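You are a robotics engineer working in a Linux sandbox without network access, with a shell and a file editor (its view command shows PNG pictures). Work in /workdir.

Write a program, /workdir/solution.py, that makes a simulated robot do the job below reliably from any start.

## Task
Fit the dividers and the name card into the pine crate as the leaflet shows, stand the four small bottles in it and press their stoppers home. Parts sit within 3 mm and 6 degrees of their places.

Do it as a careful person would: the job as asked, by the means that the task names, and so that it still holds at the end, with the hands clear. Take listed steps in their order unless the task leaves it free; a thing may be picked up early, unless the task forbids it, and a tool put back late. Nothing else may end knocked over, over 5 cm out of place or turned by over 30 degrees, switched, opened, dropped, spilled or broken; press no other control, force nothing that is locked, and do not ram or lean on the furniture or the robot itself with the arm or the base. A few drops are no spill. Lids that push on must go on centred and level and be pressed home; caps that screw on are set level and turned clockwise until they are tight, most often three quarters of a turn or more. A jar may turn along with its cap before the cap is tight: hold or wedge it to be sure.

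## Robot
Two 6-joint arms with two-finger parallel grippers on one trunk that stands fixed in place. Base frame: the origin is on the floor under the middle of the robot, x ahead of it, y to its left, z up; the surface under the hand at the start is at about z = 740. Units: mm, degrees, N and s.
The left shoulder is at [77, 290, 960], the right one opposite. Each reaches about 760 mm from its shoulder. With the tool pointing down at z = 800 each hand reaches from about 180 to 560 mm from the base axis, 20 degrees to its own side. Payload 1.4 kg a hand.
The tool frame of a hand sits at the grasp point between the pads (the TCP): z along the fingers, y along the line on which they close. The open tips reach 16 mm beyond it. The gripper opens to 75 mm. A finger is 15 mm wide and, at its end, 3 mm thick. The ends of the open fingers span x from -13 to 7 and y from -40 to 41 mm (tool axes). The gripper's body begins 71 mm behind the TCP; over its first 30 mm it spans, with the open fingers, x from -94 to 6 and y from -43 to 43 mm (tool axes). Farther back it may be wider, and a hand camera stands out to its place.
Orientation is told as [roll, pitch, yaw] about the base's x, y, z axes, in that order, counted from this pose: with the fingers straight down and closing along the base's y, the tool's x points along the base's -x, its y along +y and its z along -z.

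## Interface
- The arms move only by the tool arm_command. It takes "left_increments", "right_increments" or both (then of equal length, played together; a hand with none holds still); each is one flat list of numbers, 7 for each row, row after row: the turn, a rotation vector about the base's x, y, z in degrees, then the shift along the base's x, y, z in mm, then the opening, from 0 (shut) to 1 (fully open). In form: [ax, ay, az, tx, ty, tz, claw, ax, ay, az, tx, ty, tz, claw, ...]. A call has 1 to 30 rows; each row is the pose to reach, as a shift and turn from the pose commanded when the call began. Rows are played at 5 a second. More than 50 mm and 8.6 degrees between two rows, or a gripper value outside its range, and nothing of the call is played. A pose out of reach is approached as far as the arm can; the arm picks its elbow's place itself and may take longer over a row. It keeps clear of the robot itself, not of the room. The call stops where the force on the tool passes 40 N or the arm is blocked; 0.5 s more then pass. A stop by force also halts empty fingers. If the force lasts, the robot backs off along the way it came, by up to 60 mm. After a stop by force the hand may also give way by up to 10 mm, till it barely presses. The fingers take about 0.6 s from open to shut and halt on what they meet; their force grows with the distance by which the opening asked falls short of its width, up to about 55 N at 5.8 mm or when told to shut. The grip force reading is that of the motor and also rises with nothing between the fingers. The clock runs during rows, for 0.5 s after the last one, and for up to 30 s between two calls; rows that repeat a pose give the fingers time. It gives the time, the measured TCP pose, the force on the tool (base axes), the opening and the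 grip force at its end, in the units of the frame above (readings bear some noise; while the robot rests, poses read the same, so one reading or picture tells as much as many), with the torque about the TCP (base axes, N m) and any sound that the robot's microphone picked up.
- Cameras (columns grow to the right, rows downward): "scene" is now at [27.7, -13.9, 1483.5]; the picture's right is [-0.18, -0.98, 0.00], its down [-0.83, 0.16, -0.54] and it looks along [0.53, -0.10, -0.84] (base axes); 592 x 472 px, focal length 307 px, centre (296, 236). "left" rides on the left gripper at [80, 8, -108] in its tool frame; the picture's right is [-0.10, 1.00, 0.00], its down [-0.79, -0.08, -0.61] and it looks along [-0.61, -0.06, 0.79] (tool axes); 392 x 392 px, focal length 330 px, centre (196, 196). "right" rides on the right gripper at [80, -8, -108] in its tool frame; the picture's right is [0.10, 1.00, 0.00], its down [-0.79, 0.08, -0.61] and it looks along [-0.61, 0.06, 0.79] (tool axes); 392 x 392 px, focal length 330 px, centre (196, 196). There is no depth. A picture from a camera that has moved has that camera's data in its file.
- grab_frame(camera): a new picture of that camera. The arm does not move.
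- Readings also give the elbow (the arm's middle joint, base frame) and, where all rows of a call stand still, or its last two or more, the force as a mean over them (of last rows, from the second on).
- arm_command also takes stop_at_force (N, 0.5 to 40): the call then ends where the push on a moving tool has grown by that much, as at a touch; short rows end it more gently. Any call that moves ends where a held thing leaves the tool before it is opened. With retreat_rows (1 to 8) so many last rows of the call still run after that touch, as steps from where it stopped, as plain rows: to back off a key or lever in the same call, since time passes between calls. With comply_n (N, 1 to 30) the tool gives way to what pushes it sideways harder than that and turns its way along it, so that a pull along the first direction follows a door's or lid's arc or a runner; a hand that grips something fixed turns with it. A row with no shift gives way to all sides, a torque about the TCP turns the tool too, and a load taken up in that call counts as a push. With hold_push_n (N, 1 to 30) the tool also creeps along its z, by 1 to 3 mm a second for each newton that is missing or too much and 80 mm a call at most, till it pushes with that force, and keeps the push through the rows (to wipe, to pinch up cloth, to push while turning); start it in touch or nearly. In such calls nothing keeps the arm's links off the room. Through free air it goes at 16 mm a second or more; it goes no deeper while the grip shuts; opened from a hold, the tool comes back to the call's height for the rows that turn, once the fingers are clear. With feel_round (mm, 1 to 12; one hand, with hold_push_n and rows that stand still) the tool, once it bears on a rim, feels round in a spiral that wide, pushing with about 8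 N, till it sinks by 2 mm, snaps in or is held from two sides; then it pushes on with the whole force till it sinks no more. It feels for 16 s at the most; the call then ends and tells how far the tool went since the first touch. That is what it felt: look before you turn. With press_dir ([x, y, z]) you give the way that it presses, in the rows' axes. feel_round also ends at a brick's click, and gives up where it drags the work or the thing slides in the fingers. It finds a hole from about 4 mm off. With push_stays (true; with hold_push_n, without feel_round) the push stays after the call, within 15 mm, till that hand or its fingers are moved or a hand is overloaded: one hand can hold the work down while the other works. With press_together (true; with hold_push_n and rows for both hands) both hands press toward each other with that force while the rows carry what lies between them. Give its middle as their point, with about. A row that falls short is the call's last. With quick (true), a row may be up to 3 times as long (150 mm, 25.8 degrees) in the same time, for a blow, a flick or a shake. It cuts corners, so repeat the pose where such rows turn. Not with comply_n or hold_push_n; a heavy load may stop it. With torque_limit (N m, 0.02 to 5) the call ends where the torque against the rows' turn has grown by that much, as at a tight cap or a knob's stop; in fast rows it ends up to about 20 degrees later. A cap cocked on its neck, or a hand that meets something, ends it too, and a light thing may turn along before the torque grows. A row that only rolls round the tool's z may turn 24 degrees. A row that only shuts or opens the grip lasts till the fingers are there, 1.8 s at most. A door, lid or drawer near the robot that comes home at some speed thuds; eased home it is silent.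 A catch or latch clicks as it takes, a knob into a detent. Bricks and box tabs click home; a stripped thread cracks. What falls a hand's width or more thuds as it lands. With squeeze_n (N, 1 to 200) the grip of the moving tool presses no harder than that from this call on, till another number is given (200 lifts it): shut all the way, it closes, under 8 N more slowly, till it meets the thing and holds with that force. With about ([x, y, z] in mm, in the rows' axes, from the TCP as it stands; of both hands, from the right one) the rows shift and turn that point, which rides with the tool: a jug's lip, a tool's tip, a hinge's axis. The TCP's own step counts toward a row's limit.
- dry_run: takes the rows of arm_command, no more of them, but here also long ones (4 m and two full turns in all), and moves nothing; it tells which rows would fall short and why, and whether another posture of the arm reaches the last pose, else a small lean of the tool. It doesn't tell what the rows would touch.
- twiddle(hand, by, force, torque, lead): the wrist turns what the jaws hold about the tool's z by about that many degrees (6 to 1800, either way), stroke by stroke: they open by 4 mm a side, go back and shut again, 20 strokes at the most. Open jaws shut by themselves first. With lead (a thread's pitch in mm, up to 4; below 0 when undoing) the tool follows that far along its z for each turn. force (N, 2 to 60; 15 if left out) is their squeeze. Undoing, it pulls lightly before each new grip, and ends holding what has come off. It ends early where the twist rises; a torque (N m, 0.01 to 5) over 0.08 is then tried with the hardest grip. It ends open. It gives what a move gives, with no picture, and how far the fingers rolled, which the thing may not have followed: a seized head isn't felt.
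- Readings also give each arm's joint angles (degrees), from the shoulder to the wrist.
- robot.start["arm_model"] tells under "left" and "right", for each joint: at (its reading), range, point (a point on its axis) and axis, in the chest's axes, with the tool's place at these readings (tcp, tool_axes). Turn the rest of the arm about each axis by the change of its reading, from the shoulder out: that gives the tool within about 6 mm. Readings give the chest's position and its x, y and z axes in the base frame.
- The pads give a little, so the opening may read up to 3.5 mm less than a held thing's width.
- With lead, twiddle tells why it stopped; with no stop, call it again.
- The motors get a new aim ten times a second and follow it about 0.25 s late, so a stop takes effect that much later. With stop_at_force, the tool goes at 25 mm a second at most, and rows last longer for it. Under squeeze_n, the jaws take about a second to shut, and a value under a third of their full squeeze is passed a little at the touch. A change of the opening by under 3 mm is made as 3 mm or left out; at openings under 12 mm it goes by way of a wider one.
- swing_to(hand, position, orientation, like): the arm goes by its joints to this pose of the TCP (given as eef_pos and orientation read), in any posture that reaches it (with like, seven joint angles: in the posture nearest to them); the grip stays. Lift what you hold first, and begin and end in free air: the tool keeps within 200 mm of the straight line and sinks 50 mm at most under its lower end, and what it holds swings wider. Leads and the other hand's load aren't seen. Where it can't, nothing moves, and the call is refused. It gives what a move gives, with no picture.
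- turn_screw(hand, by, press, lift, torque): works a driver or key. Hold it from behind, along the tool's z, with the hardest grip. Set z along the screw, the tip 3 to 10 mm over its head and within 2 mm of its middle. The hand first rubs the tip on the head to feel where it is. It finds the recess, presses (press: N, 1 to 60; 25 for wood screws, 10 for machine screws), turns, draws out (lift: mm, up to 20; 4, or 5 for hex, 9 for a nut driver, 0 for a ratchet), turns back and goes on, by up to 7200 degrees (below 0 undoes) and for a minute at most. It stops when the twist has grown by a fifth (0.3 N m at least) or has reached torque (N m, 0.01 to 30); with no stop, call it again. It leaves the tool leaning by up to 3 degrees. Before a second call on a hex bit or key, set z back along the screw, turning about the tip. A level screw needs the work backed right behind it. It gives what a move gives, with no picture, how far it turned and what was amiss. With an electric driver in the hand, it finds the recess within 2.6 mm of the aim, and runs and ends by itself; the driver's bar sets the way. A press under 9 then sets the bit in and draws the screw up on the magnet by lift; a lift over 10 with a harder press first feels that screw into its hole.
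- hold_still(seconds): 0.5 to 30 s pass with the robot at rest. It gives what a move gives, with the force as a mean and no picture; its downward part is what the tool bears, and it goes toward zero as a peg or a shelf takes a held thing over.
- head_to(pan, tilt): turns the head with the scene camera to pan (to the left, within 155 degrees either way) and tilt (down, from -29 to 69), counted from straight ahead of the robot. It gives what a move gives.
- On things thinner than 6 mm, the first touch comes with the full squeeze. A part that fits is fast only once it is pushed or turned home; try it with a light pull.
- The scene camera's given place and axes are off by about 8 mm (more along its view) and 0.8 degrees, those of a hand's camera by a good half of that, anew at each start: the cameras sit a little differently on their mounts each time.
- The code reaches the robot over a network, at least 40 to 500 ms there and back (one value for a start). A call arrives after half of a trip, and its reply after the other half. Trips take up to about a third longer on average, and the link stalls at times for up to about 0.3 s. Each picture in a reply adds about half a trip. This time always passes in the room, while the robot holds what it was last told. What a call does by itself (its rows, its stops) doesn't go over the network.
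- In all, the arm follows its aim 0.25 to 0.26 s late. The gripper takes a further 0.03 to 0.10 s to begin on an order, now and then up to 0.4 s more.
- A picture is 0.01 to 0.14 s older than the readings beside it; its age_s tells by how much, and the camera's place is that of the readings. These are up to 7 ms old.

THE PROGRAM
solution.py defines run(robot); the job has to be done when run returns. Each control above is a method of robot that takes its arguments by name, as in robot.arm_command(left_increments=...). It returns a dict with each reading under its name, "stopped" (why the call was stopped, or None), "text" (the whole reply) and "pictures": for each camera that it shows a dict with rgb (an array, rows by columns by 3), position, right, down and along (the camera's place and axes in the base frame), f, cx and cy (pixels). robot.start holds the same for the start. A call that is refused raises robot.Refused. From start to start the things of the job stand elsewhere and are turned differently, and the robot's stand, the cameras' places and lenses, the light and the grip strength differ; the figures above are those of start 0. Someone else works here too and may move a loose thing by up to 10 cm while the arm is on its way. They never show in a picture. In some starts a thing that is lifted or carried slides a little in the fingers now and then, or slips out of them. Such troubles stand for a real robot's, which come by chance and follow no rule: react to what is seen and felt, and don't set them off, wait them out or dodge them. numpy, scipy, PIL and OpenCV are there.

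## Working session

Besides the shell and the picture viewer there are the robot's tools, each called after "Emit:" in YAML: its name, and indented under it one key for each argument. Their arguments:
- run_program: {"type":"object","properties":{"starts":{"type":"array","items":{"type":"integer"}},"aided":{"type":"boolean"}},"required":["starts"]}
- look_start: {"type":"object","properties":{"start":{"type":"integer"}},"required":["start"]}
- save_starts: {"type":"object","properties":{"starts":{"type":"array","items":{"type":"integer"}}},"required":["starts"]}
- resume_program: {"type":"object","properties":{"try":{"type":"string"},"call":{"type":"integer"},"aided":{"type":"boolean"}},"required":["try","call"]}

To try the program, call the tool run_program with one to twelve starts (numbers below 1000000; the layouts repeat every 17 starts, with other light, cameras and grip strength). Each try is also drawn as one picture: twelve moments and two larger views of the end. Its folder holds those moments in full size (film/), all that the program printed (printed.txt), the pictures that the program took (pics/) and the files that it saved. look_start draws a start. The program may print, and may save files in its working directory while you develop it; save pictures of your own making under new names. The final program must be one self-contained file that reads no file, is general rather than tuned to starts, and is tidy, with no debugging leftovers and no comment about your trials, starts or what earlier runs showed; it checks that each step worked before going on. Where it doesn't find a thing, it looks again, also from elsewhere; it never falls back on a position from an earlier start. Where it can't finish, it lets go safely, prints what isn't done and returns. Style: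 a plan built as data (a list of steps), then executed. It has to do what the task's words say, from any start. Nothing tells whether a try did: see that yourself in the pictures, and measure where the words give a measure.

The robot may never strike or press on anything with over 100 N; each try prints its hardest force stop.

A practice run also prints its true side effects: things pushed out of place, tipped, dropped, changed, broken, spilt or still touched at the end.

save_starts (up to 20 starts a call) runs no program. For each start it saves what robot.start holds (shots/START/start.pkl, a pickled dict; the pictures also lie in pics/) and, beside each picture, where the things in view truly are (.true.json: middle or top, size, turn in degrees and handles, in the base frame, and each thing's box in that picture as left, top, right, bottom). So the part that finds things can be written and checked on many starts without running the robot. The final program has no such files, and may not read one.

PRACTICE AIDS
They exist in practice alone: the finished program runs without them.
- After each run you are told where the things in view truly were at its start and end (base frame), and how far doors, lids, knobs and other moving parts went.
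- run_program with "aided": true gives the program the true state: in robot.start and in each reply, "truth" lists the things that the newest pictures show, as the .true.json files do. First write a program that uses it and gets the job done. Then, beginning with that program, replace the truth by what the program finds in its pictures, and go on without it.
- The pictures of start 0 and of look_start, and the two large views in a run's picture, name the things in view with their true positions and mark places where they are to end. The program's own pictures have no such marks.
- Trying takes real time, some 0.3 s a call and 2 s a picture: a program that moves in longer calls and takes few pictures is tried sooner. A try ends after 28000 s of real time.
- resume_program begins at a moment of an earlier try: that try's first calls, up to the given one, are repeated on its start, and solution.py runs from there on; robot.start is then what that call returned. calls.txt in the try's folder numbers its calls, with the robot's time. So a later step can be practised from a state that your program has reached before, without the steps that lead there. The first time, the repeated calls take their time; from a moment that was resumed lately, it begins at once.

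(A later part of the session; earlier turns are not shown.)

View /workdir/runs/002_start1/pics/000_scene.png

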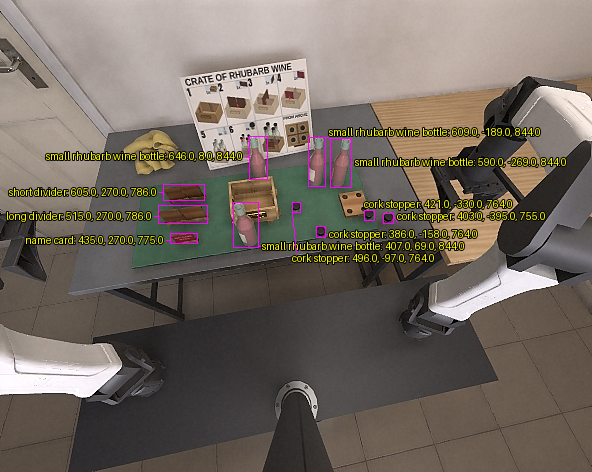

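```bash
cd /workdir; mkdir -p v; cat > tab.py <<'E'
import json,pickle
for s in range(17):
    t=json.load(open(f'shots/{s}/pics/000_scene.true.json'))['things']
    st=pickle.load(open(f'shots/{s}/start.pkl','rb'))
    print('==',s,st['left_eef_pos'],st['right_eef_pos'],st['head pan, tilt'],st['pictures']['scene']['position'],st['pictures']['scene']['f'],st['pictures']['left']['f'],st['chest position'])
    for x in t: print('   ',x['name'][:22].ljust(22),x['centre'],x['size'],x['yaw'],x['tilt'],x['foot_top_z'], {k:v for k,v in x.items() if k not in('name','centre','size','yaw','tilt','foot_top_z','box')})
E
python3 tab.py
```

```text
== 0 [308.2, 130.5, 986.1] [245.0, -483.3, 985.1] [-10.7, 57.6] [  27.7  -13.9 1483.5] 306.9 330.4 [-0.1, -0.1, 960.1]
    long divider           [465.0, 270.0, 786.0] [132.0, 5.0, 74.0] -90.0 0 [749.0, 823.0] {}
    short divider          [555.0, 270.0, 786.0] [114.0, 5.0, 74.0] -90.0 0 [749.0, 823.0] {}
    name card              [385.0, 270.0, 775.0] [64.0, 3.0, 52.0] -90.0 0 [749.0, 801.0] {}
    small rhubarb wine bot [353.0, -196.0, 844.0] [51.0, 51.0, 190.0] 67.0 0 [749.0, 939.0] {}
    small rhubarb wine bot [329.0, -327.0, 844.0] [51.0, 51.0, 190.0] -106.0 0 [749.0, 939.0] {}
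    small rhubarb wine bot [617.0, -68.0, 844.0] [51.0, 51.0, 190.0] -83.0 0 [749.0, 939.0] {}
    small rhubarb wine bot [363.0, 12.0, 844.0] [51.0, 51.0, 190.0] -163.0 0 [749.0, 939.0] {}
    cork stopper           [454.0, -141.0, 764.0] [29.0, 29.0, 31.0] -155.0 0 [749.0, 780.0] {}
    cork stopper           [570.0, -337.0, 764.0] [29.0, 29.0, 31.0] -75.0 0 [749.0, 780.0] {}
    cork stopper           [488.0, -329.0, 764.0] [29.0, 29.0, 31.0] -140.0 0 [749.0, 780.0] {}
    cork stopper           [580.0, -263.0, 764.0] [29.0, 29.0, 31.0] 100.0 0 [749.0, 780.0] {}
    pine bottle crate      [480.0, 40.0, 784.0] [149.0, 141.0, 70.0] -90.0 0 [749.0, 819.0] {}
    green work board       [485.0, 40.0, 752.0] [800.0, 320.0, 25.0] -90.0 0 [740.0, 765.0] {}
== 1 [248.4, 472.7, 1029.7] [271.8, -447.7, 984.6] [-10.3, 61.9] [  22.3  -12.4 1478.2] 245.6 330.4 [0.0, 0.0, 960.0]
    long divider           [515.0, 270.0, 786.0] [132.0, 5.0, 74.0] -90.0 0 [749.0, 823.0] {}
    short divider          [605.0, 270.0, 786.0] [114.0, 5.0, 74.0] -90.0 0 [749.0, 823.0] {}
    name card              [435.0, 270.0, 775.0] [64.0, 3.0, 52.0] -90.0 0 [749.0, 801.0] {}
    small rhubarb wine bot [609.0, -189.0, 844.0] [51.0, 51.0, 190.0] 137.0 0 [749.0, 939.0] {}
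    small rhubarb wine bot [407.0, 69.0, 844.0] [51.0, 51.0, 190.0] 144.0 0 [749.0, 939.0] {}
    small rhubarb wine bot [590.0, -269.0, 844.0] [51.0, 51.0, 190.0] 85.0 0 [749.0, 939.0] {}
    small rhubarb wine bot [646.0, 8.0, 844.0] [51.0, 51.0, 190.0] 74.0 0 [749.0, 939.0] {}
    cork stopper           [403.0, -395.0, 755.0] [29.0, 29.0, 31.0] 65.0 0 [740.0, 771.0] {}
    cork stopper           [421.0, -330.0, 764.0] [29.0, 29.0, 31.0] -16.0 0 [749.0, 780.0] {}
    cork stopper           [386.0, -158.0, 764.0] [29.0, 29.0, 31.0] 135.0 0 [749.0, 780.0] {}
    cork stopper           [496.0, -97.0, 764.0] [29.0, 29.0, 31.0] -138.0 0 [749.0, 780.0] {}
== 2 [317.6, 106.5, 985.9] [259.4, -468.9, 1009.6] [-2.4, 51.1] [  36.4   -3.4 1492.5] 294.9 330.4 [0.1, 0.1, 959.9]
    long divider           [515.0, 370.0, 786.0] [132.0, 5.0, 74.0] -90.0 0 [749.0, 823.0] {}
    short divider          [605.0, 370.0, 786.0] [114.0, 5.0, 74.0] -90.0 0 [749.0, 823.0] {}
    name card              [435.0, 370.0, 775.0] [64.0, 3.0, 52.0] -90.0 0 [749.0, 801.0] {}
    small rhubarb wine bot [508.0, -92.0, 844.0] [51.0, 51.0, 190.0] 90.0 0 [749.0, 939.0] {}
    small rhubarb wine bot [391.0, -381.0, 765.0] [51.0, 51.0, 190.0] 178.0 90 [736.0, 794.0] {}
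    small rhubarb wine bot [579.0, -184.0, 844.0] [51.0, 51.0, 190.0] -111.0 0 [749.0, 939.0] {}
    small rhubarb wine bot [600.0, -100.0, 844.0] [51.0, 51.0, 190.0] -77.0 0 [749.0, 939.0] {}
    cork stopper           [662.0, 16.0, 764.0] [29.0, 29.0, 31.0] -36.0 0 [749.0, 780.0] {}
    cork stopper           [482.0, -294.0, 755.0] [29.0, 29.0, 31.0] -111.0 0 [740.0, 771.0] {}
    cork stopper           [591.0, -24.0, 764.0] [29.0, 29.0, 31.0] -87.0 0 [749.0, 780.0] {}
    cork stopper           [533.0, -301.0, 755.0] [29.0, 29.0, 31.0] -102.0 0 [740.0, 771.0] {}
    pine bottle crate      [530.0, 140.0, 784.0] [149.0, 141.0, 70.0] -90.0 0 [749.0, 819.0] {}
    green work board       [535.0, 140.0, 752.0] [800.0, 320.0, 25.0] -90.0 0 [740.0, 765.0] {}
== 3 [298.4, 149.3, 987.4] [284.9, -428.7, 983.1] [0.2, 53.7] [3.3700e+01 2.0000e-01 1.4889e+03] 296.0 330.4 [0.0, -0.2, 960.0]
    long divider           [415.0, 370.0, 786.0] [132.0, 5.0, 74.0] -90.0 0 [749.0, 823.0] {}
    short divider          [505.0, 370.0, 786.0] [114.0, 5.0, 74.0] -90.0 0 [749.0, 823.0] {}
    name card              [335.0, 370.0, 775.0] [64.0, 3.0, 52.0] -90.0 0 [749.0, 801.0] {}
    small rhubarb wine bot [342.0, -130.0, 844.0] [51.0, 51.0, 190.0] -165.0 0 [749.0, 939.0] {}
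    small rhubarb wine bot [509.0, -178.0, 844.0] [51.0, 51.0, 190.0] -161.0 0 [749.0, 939.0] {}
    small rhubarb wine bot [305.0, -255.0, 844.0] [51.0, 51.0, 190.0] -112.0 0 [749.0, 939.0] {}
    small rhubarb wine bot [519.0, 2.0, 844.0] [51.0, 51.0, 190.0] 131.0 0 [749.0, 939.0] {}
    cork stopper           [319.0, 95.0, 764.0] [29.0, 29.0, 31.0] -6.0 0 [749.0, 780.0] {}
    cork stopper           [466.0, -278.0, 755.0] [29.0, 29.0, 31.0] 41.0 0 [740.0, 771.0] {}
    cork stopper           [373.0, 7.0, 764.0] [29.0, 29.0, 31.0] -83.0 0 [749.0, 780.0] {}
    cork stopper           [294.0, 44.0, 764.0] [29.0, 29.0, 31.0] 109.0 0 [749.0, 780.0] {}
    pine bottle crate      [430.0, 140.0, 784.0] [149.0, 141.0, 70.0] -90.0 0 [749.0, 819.0] {}
    green work board       [435.0, 140.0, 752.0] [800.0, 320.0, 25.0] -90.0 0 [740.0, 765.0] {}
== 4 [356.3, 219.3, 986.2] [274.1, -441.1, 984.0] [-0.4, 60.0] [ 2.5900e+01 -5.0000e-01  1.4805e+03] 288.0 330.4 [0.2, -0.0, 960.0]
    long divider           [465.0, 370.0, 786.0] [132.0, 5.0, 74.0] -90.0 0 [749.0, 823.0] {}
    short divider          [555.0, 370.0, 786.0] [114.0, 5.0, 74.0] -90.0 0 [749.0, 823.0] {}
    name card              [385.0, 370.0, 775.0] [64.0, 3.0, 52.0] -90.0 0 [749.0, 801.0] {}
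    small rhubarb wine bot [349.0, 81.0, 844.0] [51.0, 51.0, 190.0] -81.0 0 [749.0, 939.0] {}
    small rhubarb wine bot [370.0, -299.0, 835.0] [51.0, 51.0, 190.0] 65.0 0 [740.0, 930.0] {}
    small rhubarb wine bot [619.0, 65.0, 844.0] [51.0, 51.0, 190.0] 79.0 0 [749.0, 939.0] {}
    small rhubarb wine bot [515.0, -142.0, 844.0] [51.0, 51.0, 190.0] -67.0 0 [749.0, 939.0] {}
    cork stopper           [310.0, 7.0, 753.0] [29.0, 29.0, 31.0] 144.0 77 [734.0, 773.0] {}
    cork stopper           [592.0, -13.0, 764.0] [29.0, 29.0, 31.0] -101.0 0 [749.0, 780.0] {}
    cork stopper           [334.0, -132.0, 764.0] [29.0, 29.0, 31.0] 63.0 0 [749.0, 780.0] {}
    pine bottle crate      [480.0, 140.0, 784.0] [149.0, 141.0, 70.0] -90.0 0 [749.0, 819.0] {}
    green work board       [485.0, 140.0, 752.0] [800.0, 320.0, 25.0] -90.0 0 [740.0, 765.0] {}
== 5 [302.1, 139.5, 1012.5] [254.8, -467.5, 985.9] [-4.2, 58.0] [  28.2   -5.4 1482.9] 223.0 330.4 [-0.1, -0.1, 960.1]
    long divider           [415.0, 320.0, 786.0] [132.0, 5.0, 74.0] -90.0 0 [749.0, 823.0] {}
    short divider          [505.0, 320.0, 786.0] [114.0, 5.0, 74.0] -90.0 0 [749.0, 823.0] {}
    name card              [335.0, 320.0, 775.0] [64.0, 3.0, 52.0] -90.0 0 [749.0, 801.0] {}
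    small rhubarb wine bot [298.0, -294.0, 844.0] [51.0, 51.0, 190.0] -5.0 0 [749.0, 939.0] {}
    small rhubarb wine bot [498.0, -345.0, 835.0] [51.0, 51.0, 190.0] -175.0 0 [740.0, 930.0] {}
    small rhubarb wine bot [562.0, 98.0, 844.0] [51.0, 51.0, 190.0] 95.0 0 [749.0, 939.0] {}
    small rhubarb wine bot [397.0, -79.0, 844.0] [51.0, 51.0, 190.0] 17.0 0 [749.0, 939.0] {}
    cork stopper           [436.0, -142.0, 764.0] [29.0, 29.0, 31.0] 176.0 0 [749.0, 780.0] {}
    cork stopper           [286.0, -184.0, 764.0] [29.0, 29.0, 31.0] 87.0 0 [749.0, 780.0] {}
    cork stopper           [300.0, -47.0, 764.0] [29.0, 29.0, 31.0] 94.0 0 [749.0, 780.0] {}
    cork stopper           [552.0, -227.0, 764.0] [29.0, 29.0, 31.0] -49.0 0 [749.0, 780.0] {}
    pine bottle crate      [430.0, 90.0, 784.0] [149.0, 141.0, 70.0] -90.0 0 [749.0, 819.0] {}
    green work board       [435.0, 90.0, 752.0] [800.0, 320.0, 25.0] -90.0 0 [740.0, 765.0] {}
== 6 [286.5, 170.6, 1020.6] [263.8, -71.5, 986.0] [-0.6, 55.4] [ 3.4000e+01 -9.0000e-01  1.4831e+03] 305.1 330.4 [-0.0, -0.0, 960.0]
    long divider           [465.0, 420.0, 786.0] [132.0, 5.0, 74.0] -90.0 0 [749.0, 823.0] {}
    short divider          [555.0, 420.0, 786.0] [114.0, 5.0, 74.0] -90.0 0 [749.0, 823.0] {}
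    name card              [385.0, 420.0, 775.0] [64.0, 3.0, 52.0] -90.0 0 [749.0, 801.0] {}
    small rhubarb wine bot [349.0, 179.0, 844.0] [51.0, 51.0, 190.0] -143.0 0 [749.0, 939.0] {}
    small rhubarb wine bot [347.0, -341.0, 765.0] [51.0, 51.0, 190.0] 2.0 90 [736.0, 794.0] {}
    small rhubarb wine bot [618.0, 172.0, 844.0] [51.0, 51.0, 190.0] 16.0 0 [749.0, 939.0] {}
    small rhubarb wine bot [580.0, -114.0, 844.0] [51.0, 51.0, 190.0] 49.0 0 [749.0, 939.0] {}
    cork stopper           [348.0, -21.0, 764.0] [29.0, 29.0, 31.0] 171.0 0 [749.0, 780.0] {}
    cork stopper           [366.0, -98.0, 764.0] [29.0, 29.0, 31.0] 25.0 0 [749.0, 780.0] {}
    cork stopper           [522.0, -278.0, 755.0] [29.0, 29.0, 31.0] -136.0 180 [740.0, 771.0] {}
    cork stopper           [336.0, 76.0, 764.0] [29.0, 29.0, 31.0] 119.0 0 [749.0, 780.0] {}
    pine bottle crate      [480.0, 190.0, 784.0] [149.0, 141.0, 70.0] -90.0 0 [749.0, 819.0] {}
    green work board       [485.0, 190.0, 752.0] [800.0, 320.0, 25.0] -90.0 0 [740.0, 765.0] {}
== 7 [303.1, 137.1, 986.8] [261.1, -467.0, 985.0] [0.3, 57.9] [2.8600e+01 4.0000e-01 1.4831e+03] 255.4 330.4 [0.0, 0.1, 960.0]
    long divider           [465.0, 320.0, 786.0] [132.0, 5.0, 74.0] -90.0 0 [749.0, 823.0] {}
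    short divider          [555.0, 320.0, 786.0] [114.0, 5.0, 74.0] -90.0 0 [749.0, 823.0] {}
    name card              [385.0, 320.0, 775.0] [64.0, 3.0, 52.0] -90.0 0 [749.0, 801.0] {}
    small rhubarb wine bot [531.0, -180.0, 844.0] [51.0, 51.0, 190.0] -86.0 0 [749.0, 939.0] {}
    small rhubarb wine bot [507.0, -298.0, 844.0] [51.0, 51.0, 190.0] 49.0 0 [749.0, 939.0] {}
    small rhubarb wine bot [342.0, -9.0, 844.0] [51.0, 51.0, 190.0] 157.0 0 [749.0, 939.0] {}
    small rhubarb wine bot [352.0, -258.0, 844.0] [51.0, 51.0, 190.0] -30.0 0 [749.0, 939.0] {}
    cork stopper           [575.0, -75.0, 764.0] [29.0, 29.0, 31.0] 104.0 0 [749.0, 780.0] {}
    cork stopper           [339.0, -137.0, 764.0] [29.0, 29.0, 31.0] -103.0 0 [749.0, 780.0] {}
    cork stopper           [436.0, -305.0, 764.0] [29.0, 29.0, 31.0] 81.0 0 [749.0, 780.0] {}
    cork stopper           [353.0, -80.0, 764.0] [29.0, 29.0, 31.0] 45.0 0 [749.0, 780.0] {}
    pine bottle crate      [480.0, 90.0, 784.0] [149.0, 141.0, 70.0] -90.0 0 [749.0, 819.0] {}
    green work board       [485.0, 90.0, 752.0] [800.0, 320.0, 25.0] -90.0 0 [740.0, 765.0] {}
== 8 [254.1, 469.6, 986.1] [266.8, -452.9, 983.8] [2.9, 54.8] [  32.2    4.  1487.3] 244.7 330.4 [0.1, -0.0, 960.0]
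    long divider           [515.0, 370.0, 786.0] [132.0, 5.0, 74.0] -90.0 0 [749.0, 823.0] {}
    short divider          [605.0, 370.0, 786.0] [114.0, 5.0, 74.0] -90.0 0 [749.0, 823.0] {}
    name card              [435.0, 370.0, 775.0] [64.0, 3.0, 52.0] -90.0 0 [749.0, 801.0] {}
    small rhubarb wine bot [654.0, -51.0, 844.0] [51.0, 51.0, 190.0] 171.0 0 [749.0, 939.0] {}
    small rhubarb wine bot [589.0, -202.0, 844.0] [51.0, 51.0, 190.0] -30.0 0 [749.0, 939.0] {}
    small rhubarb wine bot [390.0, 157.0, 844.0] [51.0, 51.0, 190.0] 42.0 0 [749.0, 939.0] {}
    small rhubarb wine bot [384.0, -208.0, 844.0] [51.0, 51.0, 190.0] 101.0 0 [749.0, 939.0] {}
    cork stopper           [423.0, -100.0, 764.0] [29.0, 29.0, 31.0] -61.0 0 [749.0, 780.0] {}
    cork stopper           [403.0, -34.0, 764.0] [29.0, 29.0, 31.0] -11.0 0 [749.0, 780.0] {}
    cork stopper           [604.0, -135.0, 764.0] [29.0, 29.0, 31.0] 112.0 0 [749.0, 780.0] {}
    cork stopper           [522.0, -302.0, 755.0] [29.0, 29.0, 31.0] -3.0 0 [740.0, 771.0] {}
== 9 [308.9, 128.0, 987.0] [297.9, -149.7, 986.8] [-6.1, 59.7] [  25.9   -7.7 1480.9] 238.3 330.4 [-0.1, 0.1, 960.0]
    long divider           [415.0, 270.0, 786.0] [132.0, 5.0, 74.0] -90.0 0 [749.0, 823.0] {}
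    short divider          [505.0, 270.0, 786.0] [114.0, 5.0, 74.0] -90.0 0 [749.0, 823.0] {}
    name card              [335.0, 270.0, 775.0] [64.0, 3.0, 52.0] -90.0 0 [749.0, 801.0] {}
    small rhubarb wine bot [291.0, -310.0, 844.0] [51.0, 51.0, 190.0] -89.0 0 [749.0, 939.0] {}
    small rhubarb wine bot [278.0, 27.0, 844.0] [51.0, 51.0, 190.0] -29.0 0 [749.0, 939.0] {}
    small rhubarb wine bot [490.0, -482.0, 765.0] [51.0, 51.0, 190.0] 179.0 90 [736.0, 794.0] {}
    small rhubarb wine bot [491.0, -285.0, 844.0] [51.0, 51.0, 190.0] 111.0 0 [749.0, 939.0] {}
    cork stopper           [533.0, -14.0, 764.0] [29.0, 29.0, 31.0] -117.0 0 [749.0, 780.0] {}
    cork stopper           [322.0, -132.0, 764.0] [29.0, 29.0, 31.0] 18.0 0 [749.0, 780.0] {}
    cork stopper           [482.0, -103.0, 764.0] [29.0, 29.0, 31.0] -72.0 0 [749.0, 780.0] {}
    cork stopper           [271.0, -379.0, 755.0] [29.0, 29.0, 31.0] 113.0 0 [740.0, 771.0] {}
    pine bottle crate      [430.0, 40.0, 784.0] [149.0, 141.0, 70.0] -90.0 0 [749.0, 819.0] {}
    green work board       [435.0, 40.0, 752.0] [800.0, 320.0, 25.0] -90.0 0 [740.0, 765.0] {}
== 10 [313.2, 114.1, 986.8] [257.8, -465.9, 985.7] [-11.9, 59.1] [  25.4  -15.1 1481.6] 222.8 330.4 [-0.1, -0.2, 960.2]
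    long divider           [415.0, 320.0, 786.0] [132.0, 5.0, 74.0] -90.0 0 [749.0, 823.0] {}
    short divider          [505.0, 320.0, 786.0] [114.0, 5.0, 74.0] -90.0 0 [749.0, 823.0] {}
    name card              [335.0, 320.0, 775.0] [64.0, 3.0, 52.0] -90.0 0 [749.0, 801.0] {}
    small rhubarb wine bot [537.0, -137.0, 844.0] [51.0, 51.0, 190.0] 4.0 0 [749.0, 939.0] {}
    small rhubarb wine bot [316.0, -155.0, 844.0] [51.0, 51.0, 190.0] 18.0 0 [749.0, 939.0] {}
    small rhubarb wine bot [281.0, 11.0, 844.0] [51.0, 51.0, 190.0] -7.0 0 [749.0, 939.0] {}
    small rhubarb wine bot [399.0, -441.0, 765.0] [51.0, 51.0, 190.0] 4.0 90 [729.0, 801.0] {}
    cork stopper           [461.0, -47.0, 764.0] [29.0, 29.0, 31.0] -143.0 0 [749.0, 780.0] {}
    cork stopper           [518.0, -235.0, 764.0] [29.0, 29.0, 31.0] -15.0 0 [749.0, 780.0] {}
    cork stopper           [455.0, -174.0, 764.0] [29.0, 29.0, 31.0] -101.0 0 [749.0, 780.0] {}
    cork stopper           [546.0, -78.0, 764.0] [29.0, 29.0, 31.0] -87.0 0 [749.0, 780.0] {}
    pine bottle crate      [430.0, 90.0, 784.0] [149.0, 141.0, 70.0] -90.0 0 [749.0, 819.0] {}
    green work board       [435.0, 90.0, 752.0] [800.0, 320.0, 25.0] -90.0 0 [740.0, 765.0] {}
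== 11 [284.0, 174.2, 1021.4] [265.0, -62.2, 986.4] [15.7, 61.8] [  20.9   18.9 1478.2] 247.8 330.4 [0.1, -0.0, 960.0]
    long divider           [415.0, 420.0, 786.0] [132.0, 5.0, 74.0] -90.0 0 [749.0, 823.0] {}
    short divider          [505.0, 420.0, 786.0] [114.0, 5.0, 74.0] -90.0 0 [749.0, 823.0] {}
    name card              [335.0, 420.0, 775.0] [64.0, 3.0, 52.0] -90.0 0 [749.0, 801.0] {}
    small rhubarb wine bot [326.0, 64.0, 844.0] [51.0, 51.0, 190.0] 36.0 0 [749.0, 939.0] {}
    small rhubarb wine bot [482.0, 41.0, 844.0] [51.0, 51.0, 190.0] 140.0 0 [749.0, 939.0] {}
    small rhubarb wine bot [527.0, -146.0, 844.0] [51.0, 51.0, 190.0] 34.0 0 [749.0, 939.0] {}
    small rhubarb wine bot [379.0, -51.0, 844.0] [51.0, 51.0, 190.0] 174.0 0 [749.0, 939.0] {}
    cork stopper           [277.0, -85.0, 764.0] [29.0, 29.0, 31.0] -71.0 0 [749.0, 780.0] {}
    cork stopper           [309.0, -194.0, 764.0] [29.0, 29.0, 31.0] -47.0 0 [749.0, 780.0] {}
    cork stopper           [315.0, 181.0, 764.0] [29.0, 29.0, 31.0] 85.0 0 [749.0, 780.0] {}
    cork stopper           [457.0, -241.0, 755.0] [29.0, 29.0, 31.0] 163.0 0 [740.0, 771.0] {}
    pine bottle crate      [430.0, 190.0, 784.0] [149.0, 141.0, 70.0] -90.0 0 [749.0, 819.0] {}
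    green work board       [435.0, 190.0, 752.0] [800.0, 320.0, 25.0] -90.0 0 [740.0, 765.0] {}
== 12 [298.7, 151.3, 986.2] [269.0, -450.8, 984.3] [6.3, 47.9] [  39.4    9.3 1497.3] 261.3 330.4 [0.0, 0.2, 959.9]
    long divider           [465.0, 370.0, 786.0] [132.0, 5.0, 74.0] -90.0 0 [749.0, 823.0] {}
    short divider          [555.0, 370.0, 786.0] [114.0, 5.0, 74.0] -90.0 0 [749.0, 823.0] {}
    name card              [385.0, 370.0, 775.0] [64.0, 3.0, 52.0] -90.0 0 [749.0, 801.0] {}
    small rhubarb wine bot [479.0, -74.0, 844.0] [51.0, 51.0, 190.0] -177.0 0 [749.0, 939.0] {}
    small rhubarb wine bot [542.0, -207.0, 844.0] [51.0, 51.0, 190.0] -50.0 0 [749.0, 939.0] {}
    small rhubarb wine bot [573.0, 11.0, 844.0] [51.0, 51.0, 190.0] -69.0 0 [749.0, 939.0] {}
    small rhubarb wine bot [602.0, 96.0, 844.0] [51.0, 51.0, 190.0] -172.0 0 [749.0, 939.0] {}
    cork stopper           [358.0, -117.0, 764.0] [29.0, 29.0, 31.0] 140.0 0 [749.0, 780.0] {}
    cork stopper           [518.0, -300.0, 755.0] [29.0, 29.0, 31.0] -176.0 0 [740.0, 771.0] {}
    cork stopper           [357.0, 107.0, 764.0] [29.0, 29.0, 31.0] -115.0 0 [749.0, 780.0] {}
    cork stopper           [413.0, -294.0, 755.0] [29.0, 29.0, 31.0] 126.0 0 [740.0, 771.0] {}
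    pine bottle crate      [480.0, 140.0, 784.0] [149.0, 141.0, 70.0] -90.0 0 [749.0, 819.0] {}
    green work board       [485.0, 140.0, 752.0] [800.0, 320.0, 25.0] -90.0 0 [740.0, 765.0] {}
== 13 [314.2, 109.5, 986.6] [305.8, -135.1, 1015.7] [-4.3, 55.0] [  31.9   -5.9 1487. ] 283.5 330.4 [0.1, 0.1, 960.0]
    long divider           [465.0, 270.0, 786.0] [132.0, 5.0, 74.0] -90.0 0 [749.0, 823.0] {}
    short divider          [555.0, 270.0, 786.0] [114.0, 5.0, 74.0] -90.0 0 [749.0, 823.0] {}
    name card              [385.0, 270.0, 775.0] [64.0, 3.0, 52.0] -90.0 0 [749.0, 801.0] {}
    small rhubarb wine bot [349.0, 56.0, 844.0] [51.0, 51.0, 190.0] -77.0 0 [749.0, 939.0] {}
    small rhubarb wine bot [620.0, -92.0, 844.0] [51.0, 51.0, 190.0] 150.0 0 [749.0, 939.0] {}
    small rhubarb wine bot [524.0, -196.0, 844.0] [51.0, 51.0, 190.0] 89.0 0 [749.0, 939.0] {}
    small rhubarb wine bot [600.0, -266.0, 844.0] [51.0, 51.0, 190.0] 127.0 0 [749.0, 939.0] {}
    cork stopper           [400.0, -399.0, 755.0] [29.0, 29.0, 31.0] -81.0 0 [740.0, 771.0] {}
    cork stopper           [380.0, -89.0, 764.0] [29.0, 29.0, 31.0] 174.0 0 [749.0, 780.0] {}
    cork stopper           [341.0, -177.0, 764.0] [29.0, 29.0, 31.0] -64.0 0 [749.0, 780.0] {}
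    cork stopper           [332.0, -277.0, 764.0] [29.0, 29.0, 31.0] -45.0 0 [749.0, 780.0] {}
    pine bottle crate      [480.0, 40.0, 784.0] [149.0, 141.0, 70.0] -90.0 0 [749.0, 819.0] {}
    green work board       [485.0, 40.0, 752.0] [800.0, 320.0, 25.0] -90.0 0 [740.0, 765.0] {}
== 14 [269.7, 46.7, 987.2] [227.5, -500.6, 985.8] [-11.8, 53.2] [  32.5  -16.3 1489.5] 252.3 330.4 [-0.0, 0.0, 960.0]
    long divider           [515.0, 220.0, 786.0] [132.0, 5.0, 74.0] -90.0 0 [749.0, 823.0] {}
    short divider          [605.0, 220.0, 786.0] [114.0, 5.0, 74.0] -90.0 0 [749.0, 823.0] {}
    name card              [435.0, 220.0, 775.0] [64.0, 3.0, 52.0] -90.0 0 [749.0, 801.0] {}
    small rhubarb wine bot [381.0, -319.0, 844.0] [51.0, 51.0, 190.0] 103.0 0 [749.0, 939.0] {}
    small rhubarb wine bot [409.0, -446.0, 835.0] [51.0, 51.0, 190.0] 153.0 0 [740.0, 930.0] {}
    small rhubarb wine bot [662.0, -118.0, 844.0] [51.0, 51.0, 190.0] -88.0 0 [749.0, 939.0] {}
    small rhubarb wine bot [654.0, -252.0, 844.0] [51.0, 51.0, 190.0] 8.0 0 [749.0, 939.0] {}
    cork stopper           [380.0, -253.0, 764.0] [29.0, 29.0, 31.0] 126.0 0 [749.0, 780.0] {}
    cork stopper           [585.0, -288.0, 764.0] [29.0, 29.0, 31.0] 39.0 0 [749.0, 780.0] {}
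    cork stopper           [485.0, -242.0, 764.0] [29.0, 29.0, 31.0] -37.0 0 [749.0, 780.0] {}
    cork stopper           [455.0, -149.0, 764.0] [29.0, 29.0, 31.0] 130.0 0 [749.0, 780.0] {}
    pine bottle crate      [530.0, -10.0, 784.0] [149.0, 141.0, 70.0] -90.0 0 [749.0, 819.0] {}
    green work board       [535.0, -10.0, 752.0] [800.0, 320.0, 25.0] -90.0 0 [740.0, 765.0] {}
== 15 [290.7, 163.1, 986.2] [274.1, -444.0, 984.8] [5.8, 50.6] [  36.6    8.5 1493.1] 284.4 330.4 [0.1, -0.1, 960.1]
    long divider           [515.0, 370.0, 786.0] [132.0, 5.0, 74.0] -90.0 0 [749.0, 823.0] {}
    short divider          [605.0, 370.0, 786.0] [114.0, 5.0, 74.0] -90.0 0 [749.0, 823.0] {}
    name card              [435.0, 370.0, 775.0] [64.0, 3.0, 52.0] -90.0 0 [749.0, 801.0] {}
    small rhubarb wine bot [485.0, 23.0, 844.0] [51.0, 51.0, 190.0] 11.0 0 [749.0, 939.0] {}
    small rhubarb wine bot [398.0, -230.0, 844.0] [51.0, 51.0, 190.0] 131.0 0 [749.0, 939.0] {}
    small rhubarb wine bot [659.0, 128.0, 844.0] [51.0, 51.0, 190.0] 147.0 0 [749.0, 939.0] {}
    small rhubarb wine bot [623.0, -236.0, 844.0] [51.0, 51.0, 190.0] -166.0 0 [749.0, 939.0] {}
    cork stopper           [616.0, -3.0, 764.0] [29.0, 29.0, 31.0] -74.0 0 [749.0, 780.0] {}
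    cork stopper           [419.0, -46.0, 764.0] [29.0, 29.0, 31.0] 21.0 0 [749.0, 780.0] {}
    cork stopper           [399.0, 37.0, 764.0] [29.0, 29.0, 31.0] 150.0 0 [749.0, 780.0] {}
    cork stopper           [518.0, -81.0, 764.0] [29.0, 29.0, 31.0] -47.0 0 [749.0, 780.0] {}
    pine bottle crate      [530.0, 140.0, 784.0] [149.0, 141.0, 70.0] -90.0 0 [749.0, 819.0] {}
    green work board       [535.0, 140.0, 752.0] [800.0, 320.0, 25.0] -90.0 0 [740.0, 765.0] {}
== 16 [264.9, 64.1, 986.8] [330.9, -214.8, 986.4] [-6.8, 60.3] [  24.9   -8.4 1480. ] 221.7 330.4 [0.2, 0.1, 960.1]
    long divider           [415.0, 320.0, 786.0] [132.0, 5.0, 74.0] -90.0 0 [749.0, 823.0] {}
    short divider          [505.0, 320.0, 786.0] [114.0, 5.0, 74.0] -90.0 0 [749.0, 823.0] {}
    name card              [335.0, 320.0, 775.0] [64.0, 3.0, 52.0] -90.0 0 [749.0, 801.0] {}
    small rhubarb wine bot [286.0, -100.0, 844.0] [51.0, 51.0, 190.0] -68.0 0 [749.0, 939.0] {}
    small rhubarb wine bot [474.0, -430.0, 765.0] [51.0, 51.0, 190.0] -177.0 90 [731.0, 799.0] {}
    small rhubarb wine bot [277.0, 75.0, 844.0] [51.0, 51.0, 190.0] 41.0 0 [749.0, 939.0] {}
    small rhubarb wine bot [476.0, -218.0, 844.0] [51.0, 51.0, 190.0] 142.0 0 [749.0, 939.0] {}
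    cork stopper           [389.0, -135.0, 764.0] [29.0, 29.0, 31.0] 119.0 0 [749.0, 780.0] {}
    cork stopper           [392.0, -306.0, 764.0] [29.0, 29.0, 31.0] -38.0 0 [749.0, 780.0] {}
    cork stopper           [282.0, -175.0, 764.0] [29.0, 29.0, 31.0] -97.0 0 [749.0, 780.0] {}
    cork stopper           [321.0, -346.0, 755.0] [29.0, 29.0, 31.0] -95.0 0 [740.0, 771.0] {}
    pine bottle crate      [430.0, 90.0, 784.0] [149.0, 141.0, 70.0] -90.0 0 [749.0, 819.0] {}
    green work board       [435.0, 90.0, 752.0] [800.0, 320.0, 25.0] -90.0 0 [740.0, 765.0] {}
```

```bash
cd /workdir; python3 -c "
from PIL import Image
im=Image.open('shots/1/pics/000_scene.png').crop((110,40,420,290)).resize((1550,1250),Image.LANCZOS); im.save('v/a.png')
ims=[Image.open(f'shots/{s}/pics/000_scene.png') for s in range(17)]
for k in range(2):
    W=Image.new('RGB',(592*3,472*3))
    for i,im in enumerate(ims[k*9:k*9+9]): W.paste(im,((i%3)*592,(i//3)*472))
    W.save(f'v/all{k}.png')
"
```

```text
(no output)
```

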